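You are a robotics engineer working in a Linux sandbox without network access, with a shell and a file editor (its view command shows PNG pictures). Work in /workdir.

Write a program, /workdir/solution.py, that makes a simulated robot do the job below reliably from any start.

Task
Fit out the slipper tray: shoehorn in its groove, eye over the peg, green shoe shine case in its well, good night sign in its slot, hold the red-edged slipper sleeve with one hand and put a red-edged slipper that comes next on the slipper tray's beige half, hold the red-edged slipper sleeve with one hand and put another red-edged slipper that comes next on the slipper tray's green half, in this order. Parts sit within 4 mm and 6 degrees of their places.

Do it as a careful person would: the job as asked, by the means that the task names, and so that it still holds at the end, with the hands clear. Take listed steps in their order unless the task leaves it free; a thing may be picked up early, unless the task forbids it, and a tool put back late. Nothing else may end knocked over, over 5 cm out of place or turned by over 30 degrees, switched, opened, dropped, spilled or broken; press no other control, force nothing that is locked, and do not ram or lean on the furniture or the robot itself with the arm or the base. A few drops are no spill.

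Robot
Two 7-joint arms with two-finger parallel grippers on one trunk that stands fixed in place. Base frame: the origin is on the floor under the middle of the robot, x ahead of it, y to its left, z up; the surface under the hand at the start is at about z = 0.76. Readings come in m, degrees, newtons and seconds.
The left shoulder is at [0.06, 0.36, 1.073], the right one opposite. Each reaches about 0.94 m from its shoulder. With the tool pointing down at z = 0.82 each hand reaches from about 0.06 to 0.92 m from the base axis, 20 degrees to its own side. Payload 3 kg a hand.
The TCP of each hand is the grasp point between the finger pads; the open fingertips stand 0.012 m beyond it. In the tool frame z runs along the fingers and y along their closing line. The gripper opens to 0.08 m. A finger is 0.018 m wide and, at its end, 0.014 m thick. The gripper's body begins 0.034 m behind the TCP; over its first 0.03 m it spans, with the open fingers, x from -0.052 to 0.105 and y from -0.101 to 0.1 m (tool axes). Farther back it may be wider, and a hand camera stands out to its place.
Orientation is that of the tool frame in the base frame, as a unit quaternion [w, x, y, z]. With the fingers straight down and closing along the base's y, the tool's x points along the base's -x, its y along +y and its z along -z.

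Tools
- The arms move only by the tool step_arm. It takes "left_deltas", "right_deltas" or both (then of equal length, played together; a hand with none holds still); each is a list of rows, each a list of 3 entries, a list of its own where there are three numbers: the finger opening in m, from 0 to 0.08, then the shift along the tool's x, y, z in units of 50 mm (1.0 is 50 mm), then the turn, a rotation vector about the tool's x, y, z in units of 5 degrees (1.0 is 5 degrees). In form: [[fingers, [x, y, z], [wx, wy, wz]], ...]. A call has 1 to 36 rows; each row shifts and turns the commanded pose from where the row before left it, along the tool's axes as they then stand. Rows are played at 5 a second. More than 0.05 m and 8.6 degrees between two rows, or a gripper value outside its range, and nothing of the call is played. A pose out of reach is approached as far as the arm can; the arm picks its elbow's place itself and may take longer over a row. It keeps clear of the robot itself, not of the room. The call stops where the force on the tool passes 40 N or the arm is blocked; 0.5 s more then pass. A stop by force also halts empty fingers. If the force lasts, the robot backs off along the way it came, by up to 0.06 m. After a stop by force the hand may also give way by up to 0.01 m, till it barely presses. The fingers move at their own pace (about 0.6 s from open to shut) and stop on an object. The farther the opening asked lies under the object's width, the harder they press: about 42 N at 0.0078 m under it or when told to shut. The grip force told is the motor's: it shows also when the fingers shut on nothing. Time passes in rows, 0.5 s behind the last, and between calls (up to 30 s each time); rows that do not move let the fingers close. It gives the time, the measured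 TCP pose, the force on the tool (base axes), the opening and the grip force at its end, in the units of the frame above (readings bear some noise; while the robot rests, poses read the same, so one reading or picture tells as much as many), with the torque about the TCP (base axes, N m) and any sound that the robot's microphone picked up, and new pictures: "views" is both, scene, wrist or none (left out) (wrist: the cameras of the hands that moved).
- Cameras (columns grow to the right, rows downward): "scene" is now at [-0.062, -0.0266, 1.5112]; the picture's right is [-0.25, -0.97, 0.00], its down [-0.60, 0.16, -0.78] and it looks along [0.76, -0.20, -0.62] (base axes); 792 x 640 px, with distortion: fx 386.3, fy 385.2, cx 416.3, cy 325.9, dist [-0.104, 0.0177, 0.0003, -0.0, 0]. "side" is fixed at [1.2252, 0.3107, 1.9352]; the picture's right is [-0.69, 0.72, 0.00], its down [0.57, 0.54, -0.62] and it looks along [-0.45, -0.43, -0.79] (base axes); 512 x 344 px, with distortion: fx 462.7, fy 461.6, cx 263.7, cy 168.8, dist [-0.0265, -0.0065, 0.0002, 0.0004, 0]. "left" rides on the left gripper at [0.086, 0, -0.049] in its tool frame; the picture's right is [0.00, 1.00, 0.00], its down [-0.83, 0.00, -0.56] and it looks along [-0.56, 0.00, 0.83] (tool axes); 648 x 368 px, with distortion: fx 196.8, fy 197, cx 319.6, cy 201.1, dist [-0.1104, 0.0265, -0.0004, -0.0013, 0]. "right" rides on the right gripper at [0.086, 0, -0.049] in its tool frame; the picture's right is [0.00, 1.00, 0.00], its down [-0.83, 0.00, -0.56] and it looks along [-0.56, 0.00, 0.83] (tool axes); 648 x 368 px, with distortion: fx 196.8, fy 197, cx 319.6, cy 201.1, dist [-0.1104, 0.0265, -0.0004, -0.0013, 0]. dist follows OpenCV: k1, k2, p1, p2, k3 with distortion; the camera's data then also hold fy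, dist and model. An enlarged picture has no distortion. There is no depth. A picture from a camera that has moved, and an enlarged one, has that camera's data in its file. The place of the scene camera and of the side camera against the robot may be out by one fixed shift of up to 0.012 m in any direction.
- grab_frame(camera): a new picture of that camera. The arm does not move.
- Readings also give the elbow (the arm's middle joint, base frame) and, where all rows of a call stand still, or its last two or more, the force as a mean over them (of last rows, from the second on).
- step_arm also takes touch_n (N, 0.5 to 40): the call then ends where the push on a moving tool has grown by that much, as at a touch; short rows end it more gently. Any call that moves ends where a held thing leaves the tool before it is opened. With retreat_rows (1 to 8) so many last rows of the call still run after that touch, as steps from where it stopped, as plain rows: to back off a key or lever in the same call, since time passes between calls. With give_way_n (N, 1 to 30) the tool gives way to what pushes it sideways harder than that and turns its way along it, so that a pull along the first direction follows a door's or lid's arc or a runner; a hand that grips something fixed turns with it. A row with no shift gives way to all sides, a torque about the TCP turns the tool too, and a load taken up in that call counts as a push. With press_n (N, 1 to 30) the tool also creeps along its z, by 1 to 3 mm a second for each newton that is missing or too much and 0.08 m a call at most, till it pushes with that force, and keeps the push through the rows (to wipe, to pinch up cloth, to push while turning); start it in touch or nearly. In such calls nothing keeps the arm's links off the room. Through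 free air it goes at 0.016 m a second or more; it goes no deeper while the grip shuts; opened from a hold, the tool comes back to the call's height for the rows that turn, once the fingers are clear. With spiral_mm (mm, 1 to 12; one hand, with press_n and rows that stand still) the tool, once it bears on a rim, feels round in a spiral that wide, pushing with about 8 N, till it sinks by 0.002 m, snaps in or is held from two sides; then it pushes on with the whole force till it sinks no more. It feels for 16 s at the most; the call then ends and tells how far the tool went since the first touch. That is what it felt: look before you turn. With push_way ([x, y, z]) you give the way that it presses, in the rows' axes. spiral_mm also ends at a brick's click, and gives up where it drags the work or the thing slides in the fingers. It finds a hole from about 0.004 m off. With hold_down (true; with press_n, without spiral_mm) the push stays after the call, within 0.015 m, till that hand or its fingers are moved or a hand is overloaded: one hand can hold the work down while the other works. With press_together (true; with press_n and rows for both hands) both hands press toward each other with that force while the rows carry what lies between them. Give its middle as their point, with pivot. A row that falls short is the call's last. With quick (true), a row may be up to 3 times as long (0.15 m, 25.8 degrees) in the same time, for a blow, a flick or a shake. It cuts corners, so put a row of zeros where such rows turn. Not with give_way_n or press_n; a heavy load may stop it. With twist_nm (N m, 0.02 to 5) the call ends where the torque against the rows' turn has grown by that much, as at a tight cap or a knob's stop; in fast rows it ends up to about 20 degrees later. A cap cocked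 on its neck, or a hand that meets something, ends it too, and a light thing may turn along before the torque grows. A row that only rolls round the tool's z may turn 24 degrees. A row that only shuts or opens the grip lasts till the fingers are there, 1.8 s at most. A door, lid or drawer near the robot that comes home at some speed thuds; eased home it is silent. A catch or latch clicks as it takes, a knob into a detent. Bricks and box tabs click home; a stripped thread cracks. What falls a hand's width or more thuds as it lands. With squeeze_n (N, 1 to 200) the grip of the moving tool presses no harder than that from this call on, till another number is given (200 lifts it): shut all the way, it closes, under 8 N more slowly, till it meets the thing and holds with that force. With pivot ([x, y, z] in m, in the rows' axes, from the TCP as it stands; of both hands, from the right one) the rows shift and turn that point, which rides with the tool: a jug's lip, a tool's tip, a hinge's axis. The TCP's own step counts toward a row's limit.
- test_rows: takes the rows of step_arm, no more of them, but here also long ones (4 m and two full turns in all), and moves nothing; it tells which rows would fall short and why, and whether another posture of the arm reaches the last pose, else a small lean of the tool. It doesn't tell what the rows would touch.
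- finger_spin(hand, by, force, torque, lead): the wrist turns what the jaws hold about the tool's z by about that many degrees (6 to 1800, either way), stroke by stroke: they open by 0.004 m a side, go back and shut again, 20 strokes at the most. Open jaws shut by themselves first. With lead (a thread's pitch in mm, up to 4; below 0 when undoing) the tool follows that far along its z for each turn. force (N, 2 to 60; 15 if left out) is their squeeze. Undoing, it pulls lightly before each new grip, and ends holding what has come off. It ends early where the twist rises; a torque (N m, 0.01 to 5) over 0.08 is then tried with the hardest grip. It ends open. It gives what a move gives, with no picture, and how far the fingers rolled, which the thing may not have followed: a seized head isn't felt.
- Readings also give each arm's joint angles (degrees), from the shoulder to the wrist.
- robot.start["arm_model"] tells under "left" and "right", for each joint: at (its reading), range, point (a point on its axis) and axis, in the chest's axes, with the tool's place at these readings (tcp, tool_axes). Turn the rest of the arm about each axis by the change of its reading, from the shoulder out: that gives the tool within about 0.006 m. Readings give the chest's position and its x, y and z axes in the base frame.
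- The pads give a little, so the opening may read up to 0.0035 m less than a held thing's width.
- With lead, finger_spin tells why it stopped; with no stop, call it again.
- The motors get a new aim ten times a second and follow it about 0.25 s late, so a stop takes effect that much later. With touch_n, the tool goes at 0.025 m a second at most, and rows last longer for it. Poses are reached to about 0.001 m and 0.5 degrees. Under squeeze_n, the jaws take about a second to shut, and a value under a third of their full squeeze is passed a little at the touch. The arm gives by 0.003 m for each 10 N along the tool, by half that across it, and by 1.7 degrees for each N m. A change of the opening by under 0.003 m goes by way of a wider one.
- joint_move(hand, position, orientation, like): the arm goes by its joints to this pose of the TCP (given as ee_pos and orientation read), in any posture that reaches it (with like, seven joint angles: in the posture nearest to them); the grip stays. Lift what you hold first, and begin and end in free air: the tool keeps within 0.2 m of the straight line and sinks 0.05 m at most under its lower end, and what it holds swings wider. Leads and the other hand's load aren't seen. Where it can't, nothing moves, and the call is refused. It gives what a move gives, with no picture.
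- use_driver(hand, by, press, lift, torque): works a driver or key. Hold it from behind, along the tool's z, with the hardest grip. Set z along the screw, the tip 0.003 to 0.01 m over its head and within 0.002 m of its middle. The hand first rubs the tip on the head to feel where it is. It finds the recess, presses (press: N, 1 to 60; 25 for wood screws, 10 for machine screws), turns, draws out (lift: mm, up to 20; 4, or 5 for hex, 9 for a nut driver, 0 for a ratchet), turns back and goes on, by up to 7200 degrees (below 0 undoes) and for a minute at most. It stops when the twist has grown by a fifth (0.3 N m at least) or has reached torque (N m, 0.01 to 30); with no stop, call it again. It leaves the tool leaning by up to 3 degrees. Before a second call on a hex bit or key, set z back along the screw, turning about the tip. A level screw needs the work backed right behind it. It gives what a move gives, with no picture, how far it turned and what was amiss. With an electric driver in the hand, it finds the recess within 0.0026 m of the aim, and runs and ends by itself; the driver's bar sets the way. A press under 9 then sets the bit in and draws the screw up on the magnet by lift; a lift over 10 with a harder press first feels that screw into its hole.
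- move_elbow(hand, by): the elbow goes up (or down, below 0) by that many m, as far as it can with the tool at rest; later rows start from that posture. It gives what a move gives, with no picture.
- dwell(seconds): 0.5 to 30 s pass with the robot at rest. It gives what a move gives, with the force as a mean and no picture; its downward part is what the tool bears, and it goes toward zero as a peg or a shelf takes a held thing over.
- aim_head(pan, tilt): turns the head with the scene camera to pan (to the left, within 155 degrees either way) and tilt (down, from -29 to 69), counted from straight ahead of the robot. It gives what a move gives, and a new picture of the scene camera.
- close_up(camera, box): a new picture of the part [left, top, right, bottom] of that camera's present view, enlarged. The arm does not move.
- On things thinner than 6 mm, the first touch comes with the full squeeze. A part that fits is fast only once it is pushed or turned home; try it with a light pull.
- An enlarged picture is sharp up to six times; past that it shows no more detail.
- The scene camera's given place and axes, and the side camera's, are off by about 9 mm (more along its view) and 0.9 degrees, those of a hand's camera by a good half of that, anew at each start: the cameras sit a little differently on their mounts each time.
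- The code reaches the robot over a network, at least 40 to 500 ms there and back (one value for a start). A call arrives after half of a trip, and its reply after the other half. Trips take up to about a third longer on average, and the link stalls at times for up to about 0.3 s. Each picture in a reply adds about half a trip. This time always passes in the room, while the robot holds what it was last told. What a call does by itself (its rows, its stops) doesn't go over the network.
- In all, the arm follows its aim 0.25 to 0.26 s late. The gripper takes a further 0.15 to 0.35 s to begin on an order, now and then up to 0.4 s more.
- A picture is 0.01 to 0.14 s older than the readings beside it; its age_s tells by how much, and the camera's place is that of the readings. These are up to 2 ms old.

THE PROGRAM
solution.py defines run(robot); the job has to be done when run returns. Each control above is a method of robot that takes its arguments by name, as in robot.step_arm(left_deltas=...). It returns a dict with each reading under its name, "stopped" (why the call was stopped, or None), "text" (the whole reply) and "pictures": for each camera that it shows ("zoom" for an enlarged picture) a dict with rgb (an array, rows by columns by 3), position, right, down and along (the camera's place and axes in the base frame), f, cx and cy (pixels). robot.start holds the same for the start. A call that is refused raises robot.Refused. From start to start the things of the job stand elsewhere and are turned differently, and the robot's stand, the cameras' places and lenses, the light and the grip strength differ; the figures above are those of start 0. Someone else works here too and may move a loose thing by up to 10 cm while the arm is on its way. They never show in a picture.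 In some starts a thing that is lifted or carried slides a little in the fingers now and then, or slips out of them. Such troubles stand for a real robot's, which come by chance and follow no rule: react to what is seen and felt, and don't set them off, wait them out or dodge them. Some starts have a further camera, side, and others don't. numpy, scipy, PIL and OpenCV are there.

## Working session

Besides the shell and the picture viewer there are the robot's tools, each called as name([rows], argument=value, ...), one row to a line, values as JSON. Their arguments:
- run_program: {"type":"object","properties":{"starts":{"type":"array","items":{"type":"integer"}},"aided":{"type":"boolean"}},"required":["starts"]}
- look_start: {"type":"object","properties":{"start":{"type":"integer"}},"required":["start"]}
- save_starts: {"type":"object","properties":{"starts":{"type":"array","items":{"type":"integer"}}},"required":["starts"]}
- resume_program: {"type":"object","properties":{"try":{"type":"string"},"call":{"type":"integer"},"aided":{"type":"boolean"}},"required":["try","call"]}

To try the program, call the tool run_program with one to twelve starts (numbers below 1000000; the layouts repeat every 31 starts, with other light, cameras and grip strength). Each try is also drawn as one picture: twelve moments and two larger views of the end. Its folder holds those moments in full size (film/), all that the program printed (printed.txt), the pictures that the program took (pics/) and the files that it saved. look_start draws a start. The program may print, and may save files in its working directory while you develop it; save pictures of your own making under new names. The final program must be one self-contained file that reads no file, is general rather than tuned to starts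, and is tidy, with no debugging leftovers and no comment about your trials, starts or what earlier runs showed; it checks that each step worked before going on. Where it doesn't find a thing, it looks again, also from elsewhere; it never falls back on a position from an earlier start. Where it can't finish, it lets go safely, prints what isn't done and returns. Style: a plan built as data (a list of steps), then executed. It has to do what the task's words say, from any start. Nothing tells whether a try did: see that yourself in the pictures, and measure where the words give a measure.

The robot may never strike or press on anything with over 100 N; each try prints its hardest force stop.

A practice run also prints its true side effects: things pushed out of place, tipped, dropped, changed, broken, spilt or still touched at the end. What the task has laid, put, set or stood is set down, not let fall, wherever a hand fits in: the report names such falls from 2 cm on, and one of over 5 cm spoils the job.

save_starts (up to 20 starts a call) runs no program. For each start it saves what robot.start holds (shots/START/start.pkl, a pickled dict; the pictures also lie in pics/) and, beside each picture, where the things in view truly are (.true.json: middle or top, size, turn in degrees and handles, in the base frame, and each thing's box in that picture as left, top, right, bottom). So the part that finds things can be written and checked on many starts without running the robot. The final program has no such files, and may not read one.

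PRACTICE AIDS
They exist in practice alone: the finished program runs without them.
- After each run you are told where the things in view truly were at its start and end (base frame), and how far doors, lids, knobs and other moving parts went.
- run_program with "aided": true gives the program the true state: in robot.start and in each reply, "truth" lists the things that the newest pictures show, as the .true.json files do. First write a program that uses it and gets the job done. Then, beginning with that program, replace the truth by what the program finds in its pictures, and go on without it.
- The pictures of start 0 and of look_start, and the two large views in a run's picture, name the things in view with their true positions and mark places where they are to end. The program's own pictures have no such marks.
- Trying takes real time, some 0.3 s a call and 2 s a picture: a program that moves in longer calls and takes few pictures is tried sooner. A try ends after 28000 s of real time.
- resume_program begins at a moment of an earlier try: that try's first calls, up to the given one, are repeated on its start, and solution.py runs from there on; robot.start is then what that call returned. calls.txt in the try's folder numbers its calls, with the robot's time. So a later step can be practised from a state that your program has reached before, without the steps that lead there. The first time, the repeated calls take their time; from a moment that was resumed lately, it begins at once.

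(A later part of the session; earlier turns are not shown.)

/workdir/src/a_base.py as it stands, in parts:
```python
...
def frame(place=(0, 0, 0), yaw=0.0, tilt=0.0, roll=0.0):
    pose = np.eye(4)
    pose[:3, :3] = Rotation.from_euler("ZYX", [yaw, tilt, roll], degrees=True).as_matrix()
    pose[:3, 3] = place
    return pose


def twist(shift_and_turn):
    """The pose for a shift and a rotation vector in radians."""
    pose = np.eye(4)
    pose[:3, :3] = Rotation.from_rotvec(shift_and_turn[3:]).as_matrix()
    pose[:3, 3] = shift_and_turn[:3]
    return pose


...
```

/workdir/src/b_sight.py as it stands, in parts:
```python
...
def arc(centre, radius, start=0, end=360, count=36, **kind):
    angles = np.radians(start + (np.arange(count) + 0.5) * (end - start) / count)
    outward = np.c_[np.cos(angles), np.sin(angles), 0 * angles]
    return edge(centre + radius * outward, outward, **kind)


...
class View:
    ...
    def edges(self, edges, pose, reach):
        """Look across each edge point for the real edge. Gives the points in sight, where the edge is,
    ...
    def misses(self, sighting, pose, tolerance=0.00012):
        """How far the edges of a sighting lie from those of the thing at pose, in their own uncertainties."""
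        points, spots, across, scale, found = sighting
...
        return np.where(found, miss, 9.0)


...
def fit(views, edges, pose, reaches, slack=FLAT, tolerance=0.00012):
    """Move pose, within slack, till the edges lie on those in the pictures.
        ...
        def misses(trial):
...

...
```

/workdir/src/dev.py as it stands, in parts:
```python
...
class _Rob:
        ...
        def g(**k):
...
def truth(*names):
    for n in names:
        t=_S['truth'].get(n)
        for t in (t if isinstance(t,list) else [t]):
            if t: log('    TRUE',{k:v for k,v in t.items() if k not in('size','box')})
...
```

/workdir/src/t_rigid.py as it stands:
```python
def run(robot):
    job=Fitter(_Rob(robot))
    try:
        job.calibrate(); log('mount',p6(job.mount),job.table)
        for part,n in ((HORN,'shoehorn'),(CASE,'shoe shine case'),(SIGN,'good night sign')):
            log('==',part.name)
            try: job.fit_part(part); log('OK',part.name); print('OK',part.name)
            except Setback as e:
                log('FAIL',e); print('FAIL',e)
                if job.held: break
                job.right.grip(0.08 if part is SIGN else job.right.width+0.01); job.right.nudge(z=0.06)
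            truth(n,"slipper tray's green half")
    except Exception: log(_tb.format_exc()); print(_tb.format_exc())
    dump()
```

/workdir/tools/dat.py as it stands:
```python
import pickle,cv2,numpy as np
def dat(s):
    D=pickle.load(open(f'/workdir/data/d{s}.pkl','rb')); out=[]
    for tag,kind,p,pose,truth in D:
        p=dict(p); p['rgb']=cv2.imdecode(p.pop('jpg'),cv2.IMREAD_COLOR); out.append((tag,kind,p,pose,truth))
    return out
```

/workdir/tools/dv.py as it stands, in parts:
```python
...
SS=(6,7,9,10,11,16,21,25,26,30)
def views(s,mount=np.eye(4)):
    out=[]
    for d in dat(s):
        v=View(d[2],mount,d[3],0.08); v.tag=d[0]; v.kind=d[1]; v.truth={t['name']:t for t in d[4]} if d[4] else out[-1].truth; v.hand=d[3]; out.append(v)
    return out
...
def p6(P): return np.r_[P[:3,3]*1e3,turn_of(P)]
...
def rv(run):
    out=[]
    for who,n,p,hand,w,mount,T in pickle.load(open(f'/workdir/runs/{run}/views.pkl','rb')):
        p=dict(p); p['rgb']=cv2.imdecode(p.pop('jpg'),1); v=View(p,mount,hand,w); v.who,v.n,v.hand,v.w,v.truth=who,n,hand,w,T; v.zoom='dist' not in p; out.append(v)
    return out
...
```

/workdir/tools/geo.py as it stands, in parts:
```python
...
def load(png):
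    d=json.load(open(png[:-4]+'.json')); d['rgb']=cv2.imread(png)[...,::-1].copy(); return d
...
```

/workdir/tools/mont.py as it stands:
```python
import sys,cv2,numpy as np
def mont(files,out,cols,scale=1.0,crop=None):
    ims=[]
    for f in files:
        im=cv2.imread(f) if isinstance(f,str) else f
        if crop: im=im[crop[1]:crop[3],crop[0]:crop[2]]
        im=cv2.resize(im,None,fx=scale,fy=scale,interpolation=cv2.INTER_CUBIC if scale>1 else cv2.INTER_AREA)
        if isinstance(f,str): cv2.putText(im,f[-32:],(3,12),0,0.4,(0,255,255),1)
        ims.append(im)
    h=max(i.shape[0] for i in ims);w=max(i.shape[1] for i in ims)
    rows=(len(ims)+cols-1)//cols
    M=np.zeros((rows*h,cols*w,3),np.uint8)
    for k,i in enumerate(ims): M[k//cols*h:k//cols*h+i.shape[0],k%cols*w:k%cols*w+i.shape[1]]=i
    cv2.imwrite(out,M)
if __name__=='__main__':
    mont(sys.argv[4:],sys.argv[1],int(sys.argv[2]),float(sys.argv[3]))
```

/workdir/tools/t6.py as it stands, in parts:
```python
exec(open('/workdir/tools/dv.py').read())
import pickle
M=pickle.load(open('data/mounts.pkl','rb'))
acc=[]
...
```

View /workdir/view/a.png

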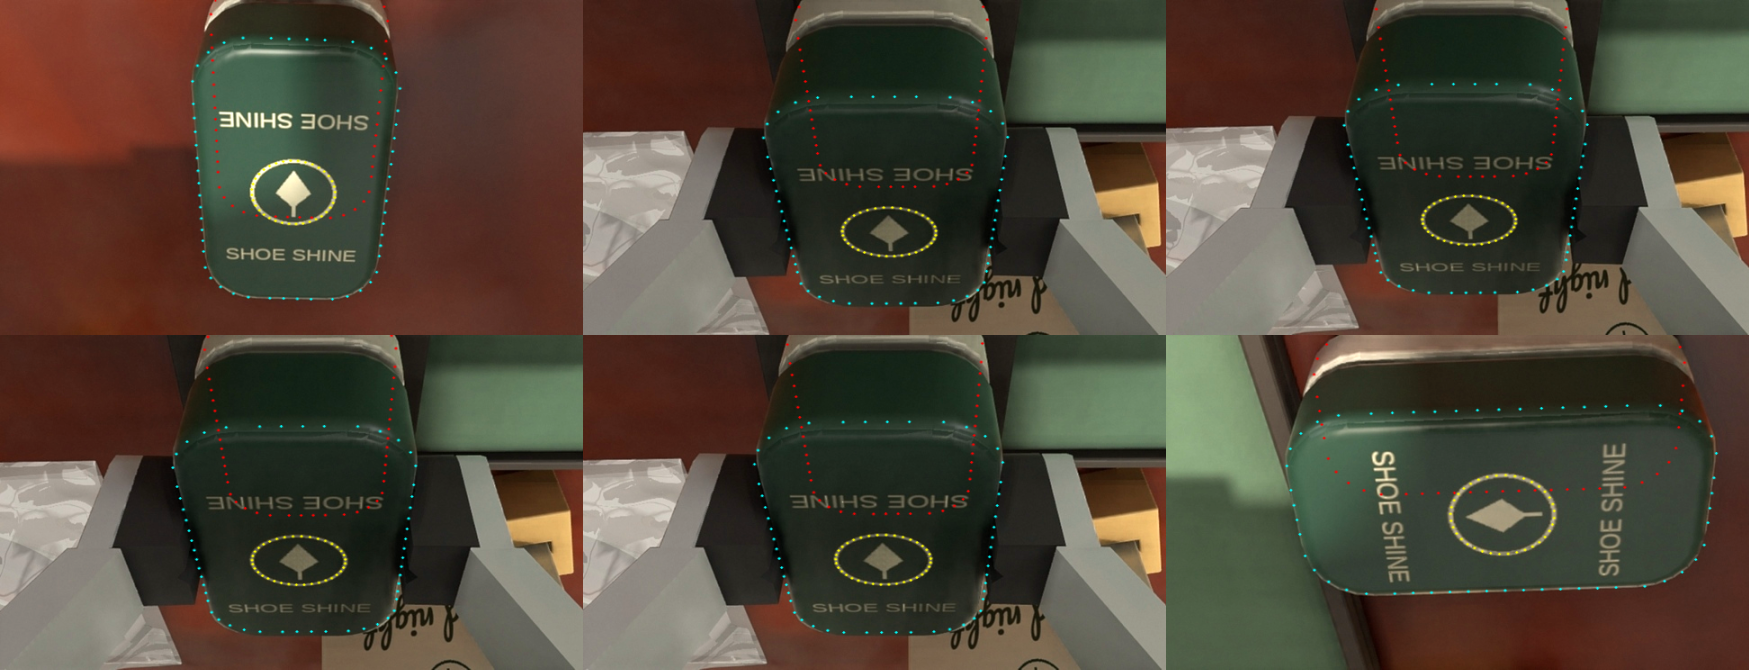

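```bash
cd /workdir; python3 - <<'E'
exec(open('/workdir/tools/dv.py').read())
V=rv('020_start21')
for v in V[7:13]: print(v.who,v.n,{k:np.round(v.picture[k],3).tolist() for k in('f','cx','cy','along')},v.picture['rgb'].shape,p6(inv(v.hand)@v.given))
M=pickle.load(open('data/mounts.pkl','rb'))
for free in (0,1,2):
  print('free',free); E=[]
  for s in SS:
    V=views(s,M[s])[:6]; g=np.array(V[0].truth["slipper tray's green half"]['top']); P=frame((0.8255,g[1],0.76))
    R=np.vstack([arc((x,0,0.0055),0.024,stripe=0.001) for x in (-0.066,0.066)])
    sig=[]
    for v in V:
        Q,sh=fit([v],R,P,(0.004,0.002),(0.02,0.02,0.01,0.02,0.02,0.1)); sig.append(v.edges(R,Q,0.0015))
    base=dict(V[0].picture)
    sl=np.r_[[0.01]*3,[0.02]*3,.05,.05,.02,.001,.001,.2, np.array([3,3,3,.01,3])*(1 if free==1 else 1e-6), np.tile(np.array([.001]*3+[.004]*3)*(1 if free==2 else 1e-6),6)]
    def res(c):
        x=c*sl; out=[]
        for k,(v,sg) in enumerate(zip(V,sig)):
            v.mount=twist(x[:6])@twist(x[17+6*k:23+6*k]); v.picture.update(f=base['f']+x[12],fy=base['fy']+x[12]+x[16]*0.1,cx=base['cx']+x[13],cy=base['cy']+x[14],dist=base['dist']+np.r_[x[15],0,0,0,0])
            out.append(v.misses(sg,P@twist(x[6:12]))[sg[4]])
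        return np.r_[np.concatenate(out),c]
    r=least_squares(res,np.zeros(len(sl)),loss='soft_l1'); x=r.x*sl
    print(s,np.median(abs(r.fun[:-len(sl)])).round(3),'mount',p6(twist(x[:6])),'tray',p6(twist(x[6:12])),x[12:17]*[1,1,1,100,1] if free==1 else '')
E
```

```text
examine 23 {'f': 196.8, 'cx': 319.6, 'cy': 201.1, 'along': [0.089, 0.132, -0.987]} (368, 648, 3) [ 86.46  -0.84 -48.82 -26.84 -26.82  86.92]
examine 23 {'f': 529.9, 'cx': 353.7, 'cy': 120.7, 'along': [0.089, 0.132, -0.987]} (372, 648, 3) [ 86.53  -0.98 -48.9  -26.84 -26.83  86.91]
gauge 30 {'f': 196.8, 'cx': 319.6, 'cy': 201.1, 'along': [-0.157, -0.004, -0.988]} (368, 648, 3) [ 86.37   0.64 -49.35 -26.71 -26.68  86.97]
gauge 30 {'f': 351.5, 'cx': 348.9, 'cy': 78.7, 'along': [-0.157, -0.003, -0.988]} (372, 648, 3) [ 86.28   0.65 -49.39 -26.73 -26.71  86.98]
is_seated 36 {'f': 196.8, 'cx': 319.6, 'cy': 201.1, 'along': [-0.156, 0.005, -0.988]} (368, 648, 3) [ 86.86   0.96 -49.9  -26.66 -26.7   87.01]
is_seated 36 {'f': 511.6, 'cx': 345.3, 'cy': 111.5, 'along': [-0.157, 0.005, -0.988]} (372, 648, 3) [ 86.65   1.06 -49.45 -26.7  -26.73  87.  ]
free 0
6 0.291 mount [ 2.47 -0.82  1.58  0.01  0.23 -0.26] tray [-1.57  0.15  0.71 -0.01 -0.06  0.06] 
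7 0.383 mount [-3.02  2.49  0.62  0.08  0.36 -0.12] tray [-1.62 -0.54  0.58 -0.01 -0.04 -0.08] 
9 0.368 mount [ 3.97  4.12 -4.07 -0.35 -0.2   0.06] tray [ 0.5  -0.74 -0.34 -0.01 -0.01  0.04] 
10 0.354 mount [ 4.94 -1.86  4.31 -0.61  0.43  0.  ] tray [-0.38 -1.83  1.1   0.    0.01 -0.18] 
11 0.244 mount [3.5  7.08 0.12 0.62 0.21 0.04] tray [-0.86 -1.01  0.6  -0.   -0.01  0.11] 
16 0.284 mount [-6.37  1.3   5.16 -0.26 -0.41  0.38] tray [-0.08  0.61  0.39 -0.    0.05  0.06] 
21 0.37 mount [ 4.2   1.24  3.83  0.31  0.26 -0.27] tray [ 0.27 -0.74  0.27 -0.01 -0.03  0.23] 
25 0.319 mount [ -0.89   3.26 -13.96   0.28   0.24  -0.34] tray [-0.74 -1.81  0.14 -0.   -0.01  0.03] 
26 0.303 mount [ 0.02  3.51 -5.89  0.33 -0.36  0.09] tray [-1.72 -0.07  0.74 -0.01 -0.04  0.19] 
30 0.287 mount [-5.72  3.69  3.71  0.28 -0.5   0.03] tray [-1.74 -0.62  0.09 -0.01  0.    0.04] 
free 1
6 0.268 mount [ 2.52 -0.71  2.18  0.21  0.39 -0.29] tray [-1.56  0.17  0.69 -0.01 -0.08  0.09] [-0.48  0.61 -0.63 -0.15 -0.54]
7 0.306 mount [-3.2   2.3   0.73  0.08 -0.18 -0.05] tray [-1.54 -0.55  0.57 -0.   -0.08 -0.14] [ 0.1  -2.05 -0.17 -0.42  0.72]
9 0.34 mount [ 3.87  4.64 -1.85 -0.11  0.46 -0.02] tray [ 0.47 -0.69 -0.36 -0.01 -0.    0.13] [-1.92  2.18 -0.4  -0.03 -0.8 ]
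10 0.327 mount [ 4.86 -2.22  3.97 -0.4   0.3   0.05] tray [-0.32 -1.82  1.12  0.   -0.01 -0.22] [ 0.4  -0.51 -1.09 -0.44  2.3 ]
11 0.246 mount [3.36 7.13 0.64 0.77 0.37 0.04] tray [-0.86 -0.99  0.61 -0.   -0.01  0.12] [-0.43  0.44 -0.49 -0.45  1.72]
16 0.265 mount [-6.34  1.55  5.94 -0.22 -0.46  0.4 ] tray [-0.08  0.6   0.37 -0.    0.03  0.03] [-0.75 -0.16  0.12  0.41 -1.46]
21 0.34 mount [ 4.27  1.32  3.89  0.4   0.63 -0.31] tray [ 0.26 -0.71  0.28 -0.01 -0.04  0.27] [ 0.06  1.35 -0.25 -0.62 -0.26]
25 0.257 mount [ -1.04   3.02 -13.77   0.62   0.07  -0.27] tray [-0.69 -1.8   0.17 -0.   -0.04 -0.03] [-0.03 -0.68 -1.41 -0.33  0.13]
26 0.242 mount [-0.12  3.45 -5.05  0.73 -0.47  0.12] tray [-1.66 -0.05  0.73 -0.01 -0.11  0.17] [-0.51 -0.45 -1.47 -0.47 -0.44]
30 0.26 mount [-5.74  3.92  4.53  0.21 -0.66  0.06] tray [-1.73 -0.64  0.06 -0.01 -0.02  0.  ] [-0.7  -0.6   0.47 -0.01 -0.09]
free 2
6 0.185 mount [ 2.31 -0.17  0.69  0.1   0.29 -0.3 ] tray [-1.86  0.44  1.55 -0.01 -0.01  0.11] 
7 0.173 mount [-2.42  2.82  0.06  0.11  0.24 -0.34] tray [-1.9  -0.29  1.15 -0.01 -0.01  0.12] 
9 0.187 mount [ 3.13  4.41 -4.17 -0.26 -0.01 -0.21] tray [ 0.55 -0.53 -0.47 -0.   -0.02  0.33] 
10 0.188 mount [ 5.3  -1.59  3.82 -0.54  0.35 -0.28] tray [-0.55 -1.65  1.42 -0.01 -0.02  0.09] 
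11 0.192 mount [ 3.57  7.03 -0.07  0.64  0.2  -0.14] tray [-0.93 -1.    0.53 -0.   -0.02  0.3 ] 
16 0.16 mount [-6.12  1.92  4.22 -0.16 -0.47  0.2 ] tray [-0.13  0.87  1.26 -0.01  0.    0.22] 
21 0.179 mount [ 3.74  1.02  3.56  0.26  0.37 -0.26] tray [ 0.21 -0.62  0.34 -0.01 -0.02  0.23] 
25 0.242 mount [ -0.6    3.73 -14.61   0.37   0.19  -0.59] tray [-0.96 -1.58  0.67 -0.01 -0.02  0.29] 
26 0.189 mount [-0.3   4.33 -6.28  0.47 -0.27  0.08] tray [-1.93  0.21  0.94 -0.01 -0.02  0.21] 
30 0.197 mount [-5.35  3.96  3.01  0.32 -0.57 -0.06] tray [-1.83 -0.41  0.62 -0.01 -0.01  0.12] 
```

```bash
cd /workdir; ls; wc -l src/*; cat tools/b.sh; cat src/a_base.py
```

```text
data
exp1.py
lib0.py
log.txt
pics
runs
shots
solution.py
src
start0
tools
view
  191 src/a_base.py
  243 src/b_sight.py
  109 src/c_things.py
  331 src/d_job.py
   64 src/dev.py
    9 src/dev_head.py
   39 src/exp_data.py
   14 src/t_rigid.py
 1000 total
#!/bin/bash
cd /workdir; cat src/a_base.py src/b_sight.py src/c_things.py src/d_job.py $(ls src/e_*.py 2>/dev/null) "${@/#/src/}" > solution.py; python3 -c "
import os; os.chdir('/tmp'); exec(open('/workdir/solution.py').read())" && wc -l solution.py
"""Fit out the slipper tray: shoehorn, shoe shine case, good night sign and two slippers.

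Poses are 4x4 matrices in the base frame, lengths are in metres and angles in degrees.
The right hand looks and places; the left hand holds the slipper sleeve.
"""
from dataclasses import dataclass
from itertools import product

import cv2
import numpy as np
from numpy.linalg import inv, norm
from scipy.interpolate import CubicSpline
from scipy.optimize import least_squares
from scipy.spatial.transform import Rotation


class Setback(Exception):
    """A step did not go as planned."""


# ---------------------------------------------------------------- poses

def frame(place=(0, 0, 0), yaw=0.0, tilt=0.0, roll=0.0):
    pose = np.eye(4)
    pose[:3, :3] = Rotation.from_euler("ZYX", [yaw, tilt, roll], degrees=True).as_matrix()
    pose[:3, 3] = place
    return pose


def twist(shift_and_turn):
    """The pose for a shift and a rotation vector in radians."""
    pose = np.eye(4)
    pose[:3, :3] = Rotation.from_rotvec(shift_and_turn[3:]).as_matrix()
    pose[:3, 3] = shift_and_turn[:3]
    return pose


DOWN = np.diag([-1.0, 1.0, -1.0, 1.0])


def tool(place, yaw=0.0, tilt=0.0, roll=0.0):
    """Fingers down. At yaw 0 the camera is on the robot's side; tilt raises the camera's side."""
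    return frame(place, yaw, tilt, roll) @ DOWN


def shifted(pose, x=0.0, y=0.0, z=0.0):
    return frame((x, y, z)) @ pose


def at_height(pose, z):
    return shifted(pose, z=z - pose[2, 3])


def carry(pose, points):
    return np.asarray(points, float) @ pose[:3, :3].T + pose[:3, 3]


def heading(pose):
    return np.degrees(np.arctan2(pose[1, 0], pose[0, 0]))


def turn_of(pose):
    return Rotation.from_matrix(pose[:3, :3]).as_rotvec(degrees=True)


def apart(a, b):
    """Distance and angle between two poses."""
    step = inv(a) @ b
    return norm(step[:3, 3]), norm(turn_of(step))


def tool_angles(pose):
    """Yaw, tilt and roll of a tool pose, with the yaw unwound as the wrist has to take it."""
    yaw, tilt, roll = Rotation.from_matrix((pose @ DOWN)[:3, :3]).as_euler("ZYX", degrees=True)
    return np.array([(yaw + 125) % 360 - 125, tilt, roll])


# ---------------------------------------------------------------- arms

ROW_SHIFT, ROW_TURN, CALL_ROWS = 0.047, 8.2, 36
TIP = 0.0125
WIDE_OPEN = 0.08
SHOULDERS = {"left": (0.06, 0.36, 1.073), "right": (0.06, -0.36, 1.073)}
WRIST_BEHIND, WRIST_ASIDE, ARM_LENGTH = 0.207, 0.088, 0.719


def between(start, goal, pace=ROW_SHIFT):
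    """Tool poses along the straight leg from start to goal, none farther apart than pace."""
    first = np.r_[start[:3, 3], tool_angles(start)]
    leg = np.r_[goal[:3, 3], tool_angles(goal)] - first
    count = int(max(norm(leg[:3]) / pace, (np.hypot(*leg[3:5]) + abs(leg[5])) / ROW_TURN)) + 1
    return [tool(point[:3], *point[3:]) for point in np.linspace(first, first + leg, count + 1)[1:]]


class Arm:
    """One arm and its latest readings."""

    def __init__(self, robot, side, readings):
        self.robot, self.side, self.readings = robot, side, readings
        self.opening = WIDE_OPEN

    @property
    def pose(self):
        w, x, y, z = self.readings[self.side + "_orientation"]
        pose = frame(self.readings[self.side + "_ee_pos"])
        pose[:3, :3] = Rotation.from_quat([x, y, z, w]).as_matrix()
        return pose

    @property
    def width(self):
        return self.readings[self.side + "_grip_width"]

    def spare_reach(self, pose):
        """How much farther the arm could stretch with the tool at pose."""
        wrist = pose[:3, 3] - WRIST_BEHIND * pose[:3, 2] - SHOULDERS[self.side]
        return ARM_LENGTH - np.hypot(norm(np.cross(wrist, pose[:3, 2])) - WRIST_ASIDE, wrist @ pose[:3, 2])

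    def track(self, way, pace=ROW_SHIFT):
        poses = [self.pose]
        for goal in way:
            poses += between(poses[-1], goal, pace)
        return poses

    def rows(self, track):
        steps = [inv(a) @ b for a, b in zip(track, track[1:])]
        return [[self.opening, (step[:3, 3] / 0.05).tolist(), (turn_of(step) / 5).tolist()] for step in steps]

    def still(self, count):
        return [[self.opening, [0, 0, 0], [0, 0, 0]]] * count

    def play(self, rows, **options):
        """Play rows. Gives the reason why they were stopped, or None."""
        for first in range(0, len(rows), CALL_ROWS):
            reply = self.robot.step_arm(**{self.side + "_deltas": rows[first:first + CALL_ROWS]}, **options)
            self.readings.update(reply)
            if reply["stopped"]:
                return reply["stopped"]
        return None

    def can(self, *way):
        """Whether the joints allow the way."""
        track = self.track(way)
        stride = (len(track) - 1) // (CALL_ROWS - 1) + 1
        rows = self.rows(track[:-1:stride] + track[-1:])
        return "every row is in reach" in self.robot.test_rows(**{self.side + "_deltas": rows})["text"]

    def move(self, *way, pace=ROW_SHIFT, rest=0, **options):
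        track = self.track(way, pace)
        for first in range(0, len(track) - 1, CALL_ROWS - rest):
            piece = track[first:first + CALL_ROWS - rest + 1]
            stopped = self.play(self.rows(piece) + self.still(rest), **options)
            distance, angle = apart(self.pose, piece[-1])
            if stopped or distance > 0.008 or angle > 4:
                raise Setback(f"the {self.side} arm did not arrive: {stopped or 'out of reach'}")

    def nudge(self, x=0.0, y=0.0, z=0.0, pace=ROW_SHIFT, **options):
        self.move(shifted(self.pose, x, y, z), pace=pace, **options)

    def trim(self, goal, point=(0, 0, 0), within=0.0004):
        """Shift, without turning, till that point of the tool is over its place in goal."""
        for _ in range(4):
            miss = carry(goal, point) - carry(self.pose, point)
            if norm(miss[:2]) < within and abs(miss[2]) < 2 * within:
                return
            self.nudge(*miss)

    def feel(self, depth, force=3.0, pace=0.002):
        """Creep down by depth. True if the tool met something on the way."""
        return bool(self.play(self.rows(self.track([shifted(self.pose, z=-depth)], pace)), touch_n=force))

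    def press(self, force, *way, pace=0.008, rest=0):
        """Follow way while pressing straight down."""
        downward = (-self.pose[2, :3]).tolist()
        return self.play(self.rows(self.track(way, pace)) + self.still(rest), press_n=force, push_way=downward)

    def grip(self, opening, rows=1, **options):
        self.opening = opening
        self.play(self.still(rows), **options)


# ---------------------------------------------------------------- the hand camera

CAMERA_IN_TOOL = tool((0, 0, 0))
CAMERA_IN_TOOL[:3] = np.array([[0, -0.8268, -0.5625, 0.086], [1, 0, 0, 0], [0, -0.5625, 0.8268, -0.049]])
PLUMB = 34.2


def looking(point, distance, yaw=0.0, tilt=PLUMB):
    """The tool pose from which the hand camera faces point; at the tilt PLUMB it looks straight down."""
    turned = tool((0, 0, 0), yaw, tilt)
    return shifted(turned, *(np.asarray(point) - carry(turned @ CAMERA_IN_TOOL, (0, 0, distance))))
```

```bash
cd /workdir; cat src/b_sight.py src/c_things.py
```

```text
# ---------------------------------------------------------------- edges

BRIGHTER = (0.33, 0.34, 0.33)
LESS_RED = (-0.6, 1.0, 0.0)
GREENER = (-1.6, 1.6, 0.0)
REDDER = (1.0, -1.0, 0.0)


def edge(points, outward, along=None, contrast=BRIGHTER, stripe=0.0, hides_wall=False):
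    """Edge points as rows: place, way out, way along, what the inner side has more of (in log RGB),
    half width if it is a stripe, and whether it counts only while the wall under it is hidden."""
    along = np.cross((0, 0, 1), outward) if along is None else along
    return np.c_[np.hstack(np.broadcast_arrays(points, outward, along)),
                 np.tile(np.r_[contrast, stripe, hides_wall], (len(points), 1))]


def line(start, end, outward, spacing=0.003, **kind):
    span = np.subtract(end, start)
    count = int(np.clip(norm(span) / spacing, 4, 40))
    return edge(np.linspace(start, end, count + 2)[1:-1], outward, span / norm(span), **kind)


def arc(centre, radius, start=0, end=360, count=36, **kind):
    angles = np.radians(start + (np.arange(count) + 0.5) * (end - start) / count)
    outward = np.c_[np.cos(angles), np.sin(angles), 0 * angles]
    return edge(centre + radius * outward, outward, **kind)


def rectangle(x0, x1, y0, y1, z, corner=0.0, **kind):
    sides = [line((x0 + corner, y0, z), (x1 - corner, y0, z), (0, -1, 0), **kind),
             line((x0 + corner, y1, z), (x1 - corner, y1, z), (0, 1, 0), **kind),
             line((x0, y0 + corner, z), (x0, y1 - corner, z), (-1, 0, 0), **kind),
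             line((x1, y0 + corner, z), (x1, y1 - corner, z), (1, 0, 0), **kind)]
    centres = [(x1 - corner, y1 - corner), (x0 + corner, y1 - corner), (x0 + corner, y0 + corner), (x1 - corner, y0 + corner)]
    bends = [arc((x, y, z), corner, 90 * k, 90 * k + 90, 5, **kind) for k, (x, y) in enumerate(centres) if corner]
    return np.vstack(sides + bends)


def mirrored(side):
    """A closed outline from its left side."""
    return np.vstack([side, side[::-1] * (1, -1)])


def curve(side, z, count, **kind):
    """Edge points along both sides of a smooth outline whose left side runs toward +x."""
    run = np.r_[0, np.cumsum(norm(np.diff(side, axis=0), axis=1))]
    spline, stations = CubicSpline(run, side), np.linspace(0, run[-1], 2 * count + 1)[1::2]
    outward = spline(stations, 1)[:, ::-1] * (-1, 1)
    outward /= norm(outward, axis=1, keepdims=True)
    return edge(np.c_[mirrored(spline(stations)), np.full(2 * count, z)], np.c_[mirrored(outward), np.zeros(2 * count)], **kind)


def hollow(edges):
    """The same edges round an opening."""
    return edges * np.r_[1, 1, 1, -1, -1, -1, np.ones(8)]


def box(x, y, z):
    return np.array(list(product(x, y, z)), float)


def hand_boxes(opening):
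    """Lowest and highest corners, in the tool's axes, of fingertips, finger shanks, body and camera."""
    inner = opening / 2
    return np.array([[(-0.0095, inner, -0.008), (0.0095, inner + 0.015, TIP)],
                     [(-0.0095, -inner - 0.015, -0.008), (0.0095, -inner, TIP)],
                     [(-0.012, inner, -0.034), (0.012, inner + 0.028, -0.008)],
                     [(-0.012, -inner - 0.028, -0.034), (0.012, -inner, -0.008)],
                     [(-0.052, -0.102, -0.13), (0.034, 0.102, -0.034)],
                     [(0.034, -0.04, -0.09), (0.106, 0.04, -0.034)]])


def gap(boxes, pose, points):
    """The least distance from the boxes, standing at pose, to the points."""
    local = carry(inv(pose), points)
    outside = np.maximum(boxes[:, None, 0] - local, local - boxes[:, None, 1])
    return (norm(np.maximum(outside, 0), axis=-1) + np.minimum(outside.max(-1), 0)).min()


def lowest(boxes, pose):
    return min(carry(pose, box(*corners.T))[:, 2].min() for corners in boxes)


# ---------------------------------------------------------------- pictures

class View:
    """A picture of the hand camera. mount is the camera's true pose in the frame of its given one."""

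    def __init__(self, picture, mount, hand, opening):
        self.picture, self.mount = picture, mount
        self.given = frame(picture["position"])
        axes = np.array([picture["right"], picture["down"], picture["along"]], float).T
        self.given[:3, :3] = Rotation.from_matrix(axes).as_matrix()
        blur = 0.7 if "dist" in picture else 1.1
        self.tones = np.log(cv2.GaussianBlur(picture["rgb"].astype(np.float32), (0, 0), blur) + 4)
        self.clear = np.ones(self.tones.shape[:2], np.uint8)
        for low, high in hand_boxes(opening)[:4]:
            self.hide(carry(hand, box(*zip(low - 0.002, high + 0.002))))
        self.hide(carry(hand, box((-0.05, 0.034), (-0.102, 0.102), (-0.036, -0.032))))

    @property
    def camera(self):
        return self.given @ self.mount

    def pixels(self, points):
        local = carry(inv(self.camera), points)
        depth = np.maximum(local[..., 2], 0.25 * norm(local, axis=-1))
        x, y = local[..., 0] / depth, local[..., 1] / depth
        k1, k2, p1, p2, _ = self.picture.get("dist", np.zeros(5))
        square = x * x + y * y
        gain = 1 + k1 * square + k2 * square ** 2
        x, y = (x * gain + 2 * p1 * x * y + p2 * (square + 2 * x * x),
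                y * gain + 2 * p2 * x * y + p1 * (square + 2 * y * y))
        f = self.picture["f"]
        return np.stack([f * x + self.picture["cx"], self.picture.get("fy", f) * y + self.picture["cy"]], -1) - 0.5

    def hide(self, corners):
        """Leave out what the body with these corners covers."""
        cv2.fillConvexPoly(self.clear, cv2.convexHull(self.pixels(corners).round().astype(np.int32)), 0)

    def sample(self, pixels):
        """Log RGB at a grid of pixels, and where that is worth anything."""
        grid = np.clip(pixels, -99, 9999).astype(np.float32)
        return (cv2.remap(self.tones, grid, None, cv2.INTER_CUBIC, borderMode=cv2.BORDER_REPLICATE),
                cv2.remap(self.clear, grid, None, cv2.INTER_NEAREST) > 0)

    def edges(self, edges, pose, reach):
        """Look across each edge point for the real edge. Gives the points in sight, where the edge is,
        the way across it, the pixels in a metre, and whether an edge was there."""
        points, outward = carry(pose, edges[:, :3]), edges[:, 3:6] @ pose[:3, :3].T
        contrast, stripe, hides_wall = edges[:, None, 9:12], edges[:, 12], edges[:, 13] > 0
        sight = self.camera[:3, 3] - points
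        sight /= norm(sight, axis=1, keepdims=True)
        middle = self.pixels(points)
        along = self.pixels(points + 1e-4 * edges[:, 6:9] @ pose[:3, :3].T) - middle
        along /= norm(along, axis=1, keepdims=True) + 1e-12
        across = along[:, ::-1] * (1, -1)
        scale = ((self.pixels(points + 1e-4 * outward) - middle) * across).sum(1) / 1e-4
        across, scale = across * np.sign(scale)[:, None], abs(scale) + 1e-9
        window = np.maximum(reach * scale, 1.6)
        offsets = window[:, None] * np.linspace(-1, 1, 41)
        flank = np.maximum(stripe * 2 * scale, np.where(stripe, 1.8, 0.9))[:, None]

        def profile(shift):
            line_of_sight = middle[:, None] + across[:, None] * (offsets + shift)[..., None]
            tones, clear = zip(*(self.sample(line_of_sight + k * along[:, None]) for k in (-1.5, 0, 1.5)))
            return (np.mean(tones, 0) * contrast).sum(-1), np.all(clear, (0, 2))

        (inside, clear_in), (centre, _), (outside, clear_out) = profile(-flank), profile(0), profile(flank)
        brightest = np.maximum(inside, outside)
        step = np.exp(inside - brightest.max(1, keepdims=True)) - np.exp(outside - brightest.max(1, keepdims=True))
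        strength = np.where(stripe[:, None], centre - (inside + outside) / 2 - 0.3 * abs(inside - outside), step)
        best = (strength * (1 - 0.4 * np.linspace(-1, 1, 41) ** 2)).argmax(1)
        peak = np.clip(best, 1, 39)
        rows = np.arange(len(edges))
        before, top, after = (strength[rows, peak + k] for k in (-1, 0, 1))
        fine = np.clip(0.5 * (before - after) / np.minimum(before - 2 * top + after, -1e-9), -2, 2)
        spot = middle + across * (offsets[rows, peak] + fine * window / 20)[:, None]
        seen = clear_in & clear_out & (scale > 60) & ~(hides_wall & ((sight * outward).sum(1) > 0.1))
        return edges[seen, :3], spot[seen], across[seen], scale[seen], ((best == peak) & (top > 0.025))[seen]

    def misses(self, sighting, pose, tolerance=0.00012):
        """How far the edges of a sighting lie from those of the thing at pose, in their own uncertainties."""
        points, spots, across, scale, found = sighting
        miss = ((self.pixels(carry(pose, points)) - spots) * across).sum(1) / np.hypot(0.25, tolerance * scale)
        return np.where(found, miss, 9.0)


def tamed(misses, limit):
    """Misses whose squares add up to a Cauchy loss, so that stray edges count for little."""
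    return np.sign(misses) * limit * np.sqrt(np.log1p((misses / limit) ** 2))


FLAT = (0.02, 0.02, 0.0001, 0.001, 0.001, 0.2)
FREE = (0.02, 0.02, 0.003, 0.03, 0.05, 0.2)


def fit(views, edges, pose, reaches, slack=FLAT, tolerance=0.00012):
    """Move pose, within slack, till the edges lie on those in the pictures.
    Gives the pose and the share of the edges in sight that agree with it."""
    change = np.zeros(6)
    for reach in reaches:
        sightings = [view.edges(edges, pose @ twist(change * slack), reach) for view in views]

        def misses(trial):
            return np.concatenate([v.misses(s, pose @ twist(trial * slack), tolerance) for v, s in zip(views, sightings)])

        limit = max(1.2, 0.12 * reach / tolerance)
        change = least_squares(lambda c: np.r_[0.5 * tamed(misses(c), limit), c], change, max_nfev=25).x
    agree = abs(misses(change)) < 2.5
    return pose @ twist(change * slack), agree.mean() if len(agree) >= 16 else 0.0


# ---------------------------------------------------------------- finding things by colour and outline

# Middle and spread of log(green / red) and log(green / blue).
COLOURS = {"wood": (-0.27, 0.55, 0.16, 0.17), "beige": (-0.15, 0.35, 0.13, 0.12),
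           "green": (0.19, 0.25, 0.22, 0.16), "pale": (-0.08, 0.08, 0.17, 0.12)}


def likeness(tones, colour):
    red, blue, red_spread, blue_spread = COLOURS[colour]
    square = (((tones[..., 1] - tones[..., 0] - red) / red_spread) ** 2
              + ((tones[..., 1] - tones[..., 2] - blue) / blue_spread) ** 2)
    return 1 / (1 + square ** 2)


def search(view, patches, floor, area, cell, turns, leave_out=()):
    """Slide coloured polygons, each at its height over the floor, across a plan of the area (x0, x1, y0, y1).
    Gives distinct places as (score, pose), the best first."""
    x, y = np.meshgrid(np.arange(*area[:2], cell), np.arange(*area[2:], cell))
    wanted = np.ones(x.shape, np.uint8)
    for corners in leave_out:
        cv2.fillConvexPoly(wanted, cv2.convexHull(((corners[:, :2] - area[::2]) / cell).round().astype(np.int32)), 0)
    plans = []
    for colour, level, _ in patches:
        tones, clear = view.sample(view.pixels(np.stack([x, y, 0 * x + floor + level], -1)))
        plans.append(np.where(clear & (wanted > 0), likeness(tones, colour), 0.25).astype(np.float32))
    half = int(max(norm(polygon, axis=1).max() for *_, polygon in patches) / cell) + 8
    peaks = []
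    for turn in turns:
        score = np.zeros(x.shape, np.float32)
        for plan, (*_, polygon) in zip(plans, patches):
            inside = np.zeros((2 * half + 1,) * 2, np.uint8)
            corners = (polygon @ frame(yaw=turn)[:2, :2].T / cell + half) * 16
            cv2.fillPoly(inside, [corners.round().astype(np.int32)], 1, shift=4)
            border = cv2.dilate(inside, np.ones((11, 11))) - cv2.dilate(inside, np.ones((3, 3)))
            score += cv2.filter2D(plan, -1, inside / inside.sum() - border / border.sum(), borderType=cv2.BORDER_REPLICATE)
        for _ in range(3):
            row, column = np.unravel_index(score.argmax(), score.shape)
            peaks.append((score[row, column] / len(patches), frame((x[row, column], y[row, column], floor), turn)))
            cv2.circle(score, (int(column), int(row)), half // 2, 0, -1)
    places = []
    for score, pose in sorted(peaks, key=lambda peak: -peak[0])[:60]:
        if all(np.any(np.greater(apart(pose, other), (0.4 * half * cell, 30))) for _, other in places):
            places.append((score, pose))
    return places


def oblong(x0, x1, y0, y1):
    return np.array([(x0, y0), (x1, y0), (x1, y1), (x0, y1)], float)


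# ---------------------------------------------------------------- the things

@dataclass(eq=False)
class Thing:
    """Looks and bulk of a thing, in its own frame, whose origin lies on its underside."""
    name: str
    patches: list
    turns: range
    edges: np.ndarray
    solids: list
    least_match: float
    stands_on: float = 0.0
    cell: float = 0.002
    tolerance: float = 0.00012

    def points(self, pose):
        """Points all over the thing's bulk."""
        grids = [[np.linspace(a, b, int((b - a) / 0.012) + 2) for a, b in solid] for solid in self.solids]
        return carry(pose, np.vstack([box(*grid) for grid in grids]))

    @property
    def boxes(self):
        return np.array(self.solids).transpose(0, 2, 1)

    def corners(self, pose):
        return [carry(pose, box(*solid)) for solid in self.solids]


@dataclass(eq=False)
class Part(Thing):
    """A thing with a seat in the tray. A grip is a tool pose in the part's frame and the width that it spans."""
    seat: np.ndarray = None
    entry: float = 0.0
    rim: float = 0.0
    keen_point: tuple = (0, 0, 0)
    grips: tuple = ()
    spare_grips: tuple = ()
    two_way: bool = False
    low_edges: tuple = ()


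MAT, BAR, BLOCK, PEG = 0.0055, 0.020, 0.017, 0.0297
RINGS = np.vstack([arc((x, 0, 0.0062), 0.024, stripe=0.001) for x in (-0.066, 0.066)])
TRAY = Thing(
    "slipper tray", [("green", MAT, oblong(-0.131, 0, -0.152, 0.152)), ("beige", MAT, oblong(0, 0.131, -0.152, 0.152))],
    range(0, 360, 4),
    np.vstack([RINGS,
               line((-0.1345, 0.152, BAR), (0.1345, 0.152, BAR), (0, -1, 0), contrast=(0, -1, 0), hides_wall=True),
               line((-0.1345, 0.2038, BAR), (0.1345, 0.2038, BAR), (0, 1, 0), contrast=(-1, 1, 0.3)),
               line((-0.1308, -0.15, 0.0057), (-0.1308, 0.15, 0.0057), (-1, 0, 0)),
               line((0.1308, -0.15, 0.0057), (0.1308, 0.15, 0.0057), (1, 0, 0)),
               hollow(rectangle(-0.1238, -0.0613, 0.1595, 0.1963, BAR)),
               hollow(rectangle(-0.0463, 0.1224, 0.1585, 0.1972, BAR)),
               hollow(rectangle(0.1406, 0.1478, -0.036, 0.036, BLOCK)),
               arc((0.104, 0.1778, PEG), 0.0016, count=12, contrast=(1, 0.5, -0.5))]),
    [((-0.136, 0.136), (-0.157, 0.152), (0, 0.009)), ((-0.135, 0.135), (0.152, 0.204), (0, BAR))], 1.2, cell=0.004)

# The shoehorn's origin is under its eye, with the blade toward -x.
HORN_SIDE = np.array([(0.013, 0.011), (-0.07, 0.011), (-0.1, 0.0165), (-0.128, 0.017), (-0.14, 0.008)])
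HORN = Part(
    "shoehorn", [("wood", 0.013, mirrored(HORN_SIDE))], range(0, 360, 5),
    np.vstack([line((-0.0697, y, 0.016), (0.0129, y, 0.016), (0, np.sign(y), 0), hides_wall=True) for y in (-0.011, 0.011)]
              + [line((0.0129, -0.011, 0.016), (0.0129, 0.011, 0.016), (1, 0, 0), 0.0015, hides_wall=True),
                 hollow(arc((0, 0, 0.016), 0.00425, count=24))]),
    [((-0.07, 0.013), (-0.011, 0.011), (0, 0.016)), ((-0.14, -0.07), (-0.0175, 0.0175), (0, 0.016))], 1.4,
    seat=frame((0.104, 0.1778, 0.012)), entry=PEG, rim=BAR, keen_point=(-0.02, 0, 0),
    grips=[(tool((x, 0, 0.0195), 180, 25), 0.022) for x in (-0.054, -0.042)],
    spare_grips=[(tool((x, 0, 0.017), yaw, 0, roll), 0.022)
                 for roll in (0, 8, -8) for x in (-0.056, -0.04) for yaw in (0, 180)])

CASE = Part(
    "shoe shine case", [("green", 0.024, oblong(-0.029, 0.029, -0.016, 0.016))], range(0, 180, 6),
    np.vstack([arc((0, 0, 0.026), 0.0074, stripe=0.00045),
               rectangle(-0.0298, 0.0298, -0.0168, 0.0168, 0.0245, 0.01, contrast=GREENER, hides_wall=True)]),
    [((-0.03, 0.03), (-0.017, 0.017), (0, 0.026))], 0.7,
    seat=frame((-0.0925, 0.1779, 0.005)), entry=BAR, rim=BAR, two_way=True,
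    grips=[(tool((0, 0, 0.0245 + 0.0001 * abs(tilt)), yaw, tilt), width) for tilt in (0, 12, -12, 24)
           for yaw, width in ((180, 0.034), (0, 0.034), (90, 0.06), (-90, 0.06))])

# The sign's faces look along x. It is found by its holder, and stands in that.
SIGN = Part(
    "good night sign", [("wood", 0.012, oblong(-0.018, 0.018, -0.042, 0.042)),
                        ("pale", 0.06, oblong(-0.002, 0.002, -0.034, 0.034))], range(0, 180, 4),
    rectangle(-0.0025, 0.0025, -0.035, 0.035, 0.055, spacing=0.002),
    [((-0.0025, 0.0025), (-0.035, 0.035), (0, 0.055))], 1.05, stands_on=0.0048,
    seat=frame((0.1442, 0, 0.005)), entry=BLOCK, rim=BLOCK, two_way=True,
    grips=[(tool((0, 0, 0.04), 180, 40), 0.07)],
    low_edges=[line((0.0025, -0.035, 0), (0.0025, 0.035, 0), (0, 0, -1), 0.002)]
    + [line((0.0025, y, 0), (0.0025, y, 0.03), (0, np.sign(y), 0)) for y in (-0.035, 0.035)])

HOLDER = Thing(
    "sign holder", SIGN.patches[:1], SIGN.turns, rectangle(-0.018, 0.018, -0.042, 0.042, 0.015, hides_wall=True),
    [((-0.018, 0.018), (-0.042, 0.042), (0, 0.015))], 1.1)

# The middle of a slipper's red edging, from the heel to the toe.
SLIPPER_SIDE = np.array([(0, 0), (0.0048, 0.018), (0.0155, 0.0315), (0.04, 0.0402), (0.095, 0.044), (0.155, 0.0526),
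                         (0.21, 0.056), (0.25, 0.0465), (0.272, 0.026), (0.2805, 0)])
HEEL_IN_SLEEVE = 0.0345

# The sleeve's origin is at its mouth, and x runs into it. The edging that shows through tells it from other sleeves.
SLEEVE = Thing(
    "slipper sleeve", [("pale", 0.008, oblong(0, 0.322, -0.071, 0.071))], range(0, 360, 5),
    np.vstack([line((0, -0.065, 0.006), (0, 0.065, 0.006), (-1, 0, 0), 0.005, contrast=LESS_RED),
               curve(SLIPPER_SIDE + (HEEL_IN_SLEEVE, 0), 0.011, 40, contrast=REDDER, stripe=0.003)]
              + [line((0.005, y, 0.004), (0.26, y, 0.004), (0, np.sign(y), 0), 0.016, contrast=LESS_RED)
                 for y in (-0.072, 0.072)]),
    [((0, 0.322), (-0.073, 0.073), (0, 0.023))], 1.45, cell=0.004, tolerance=0.0008)
```

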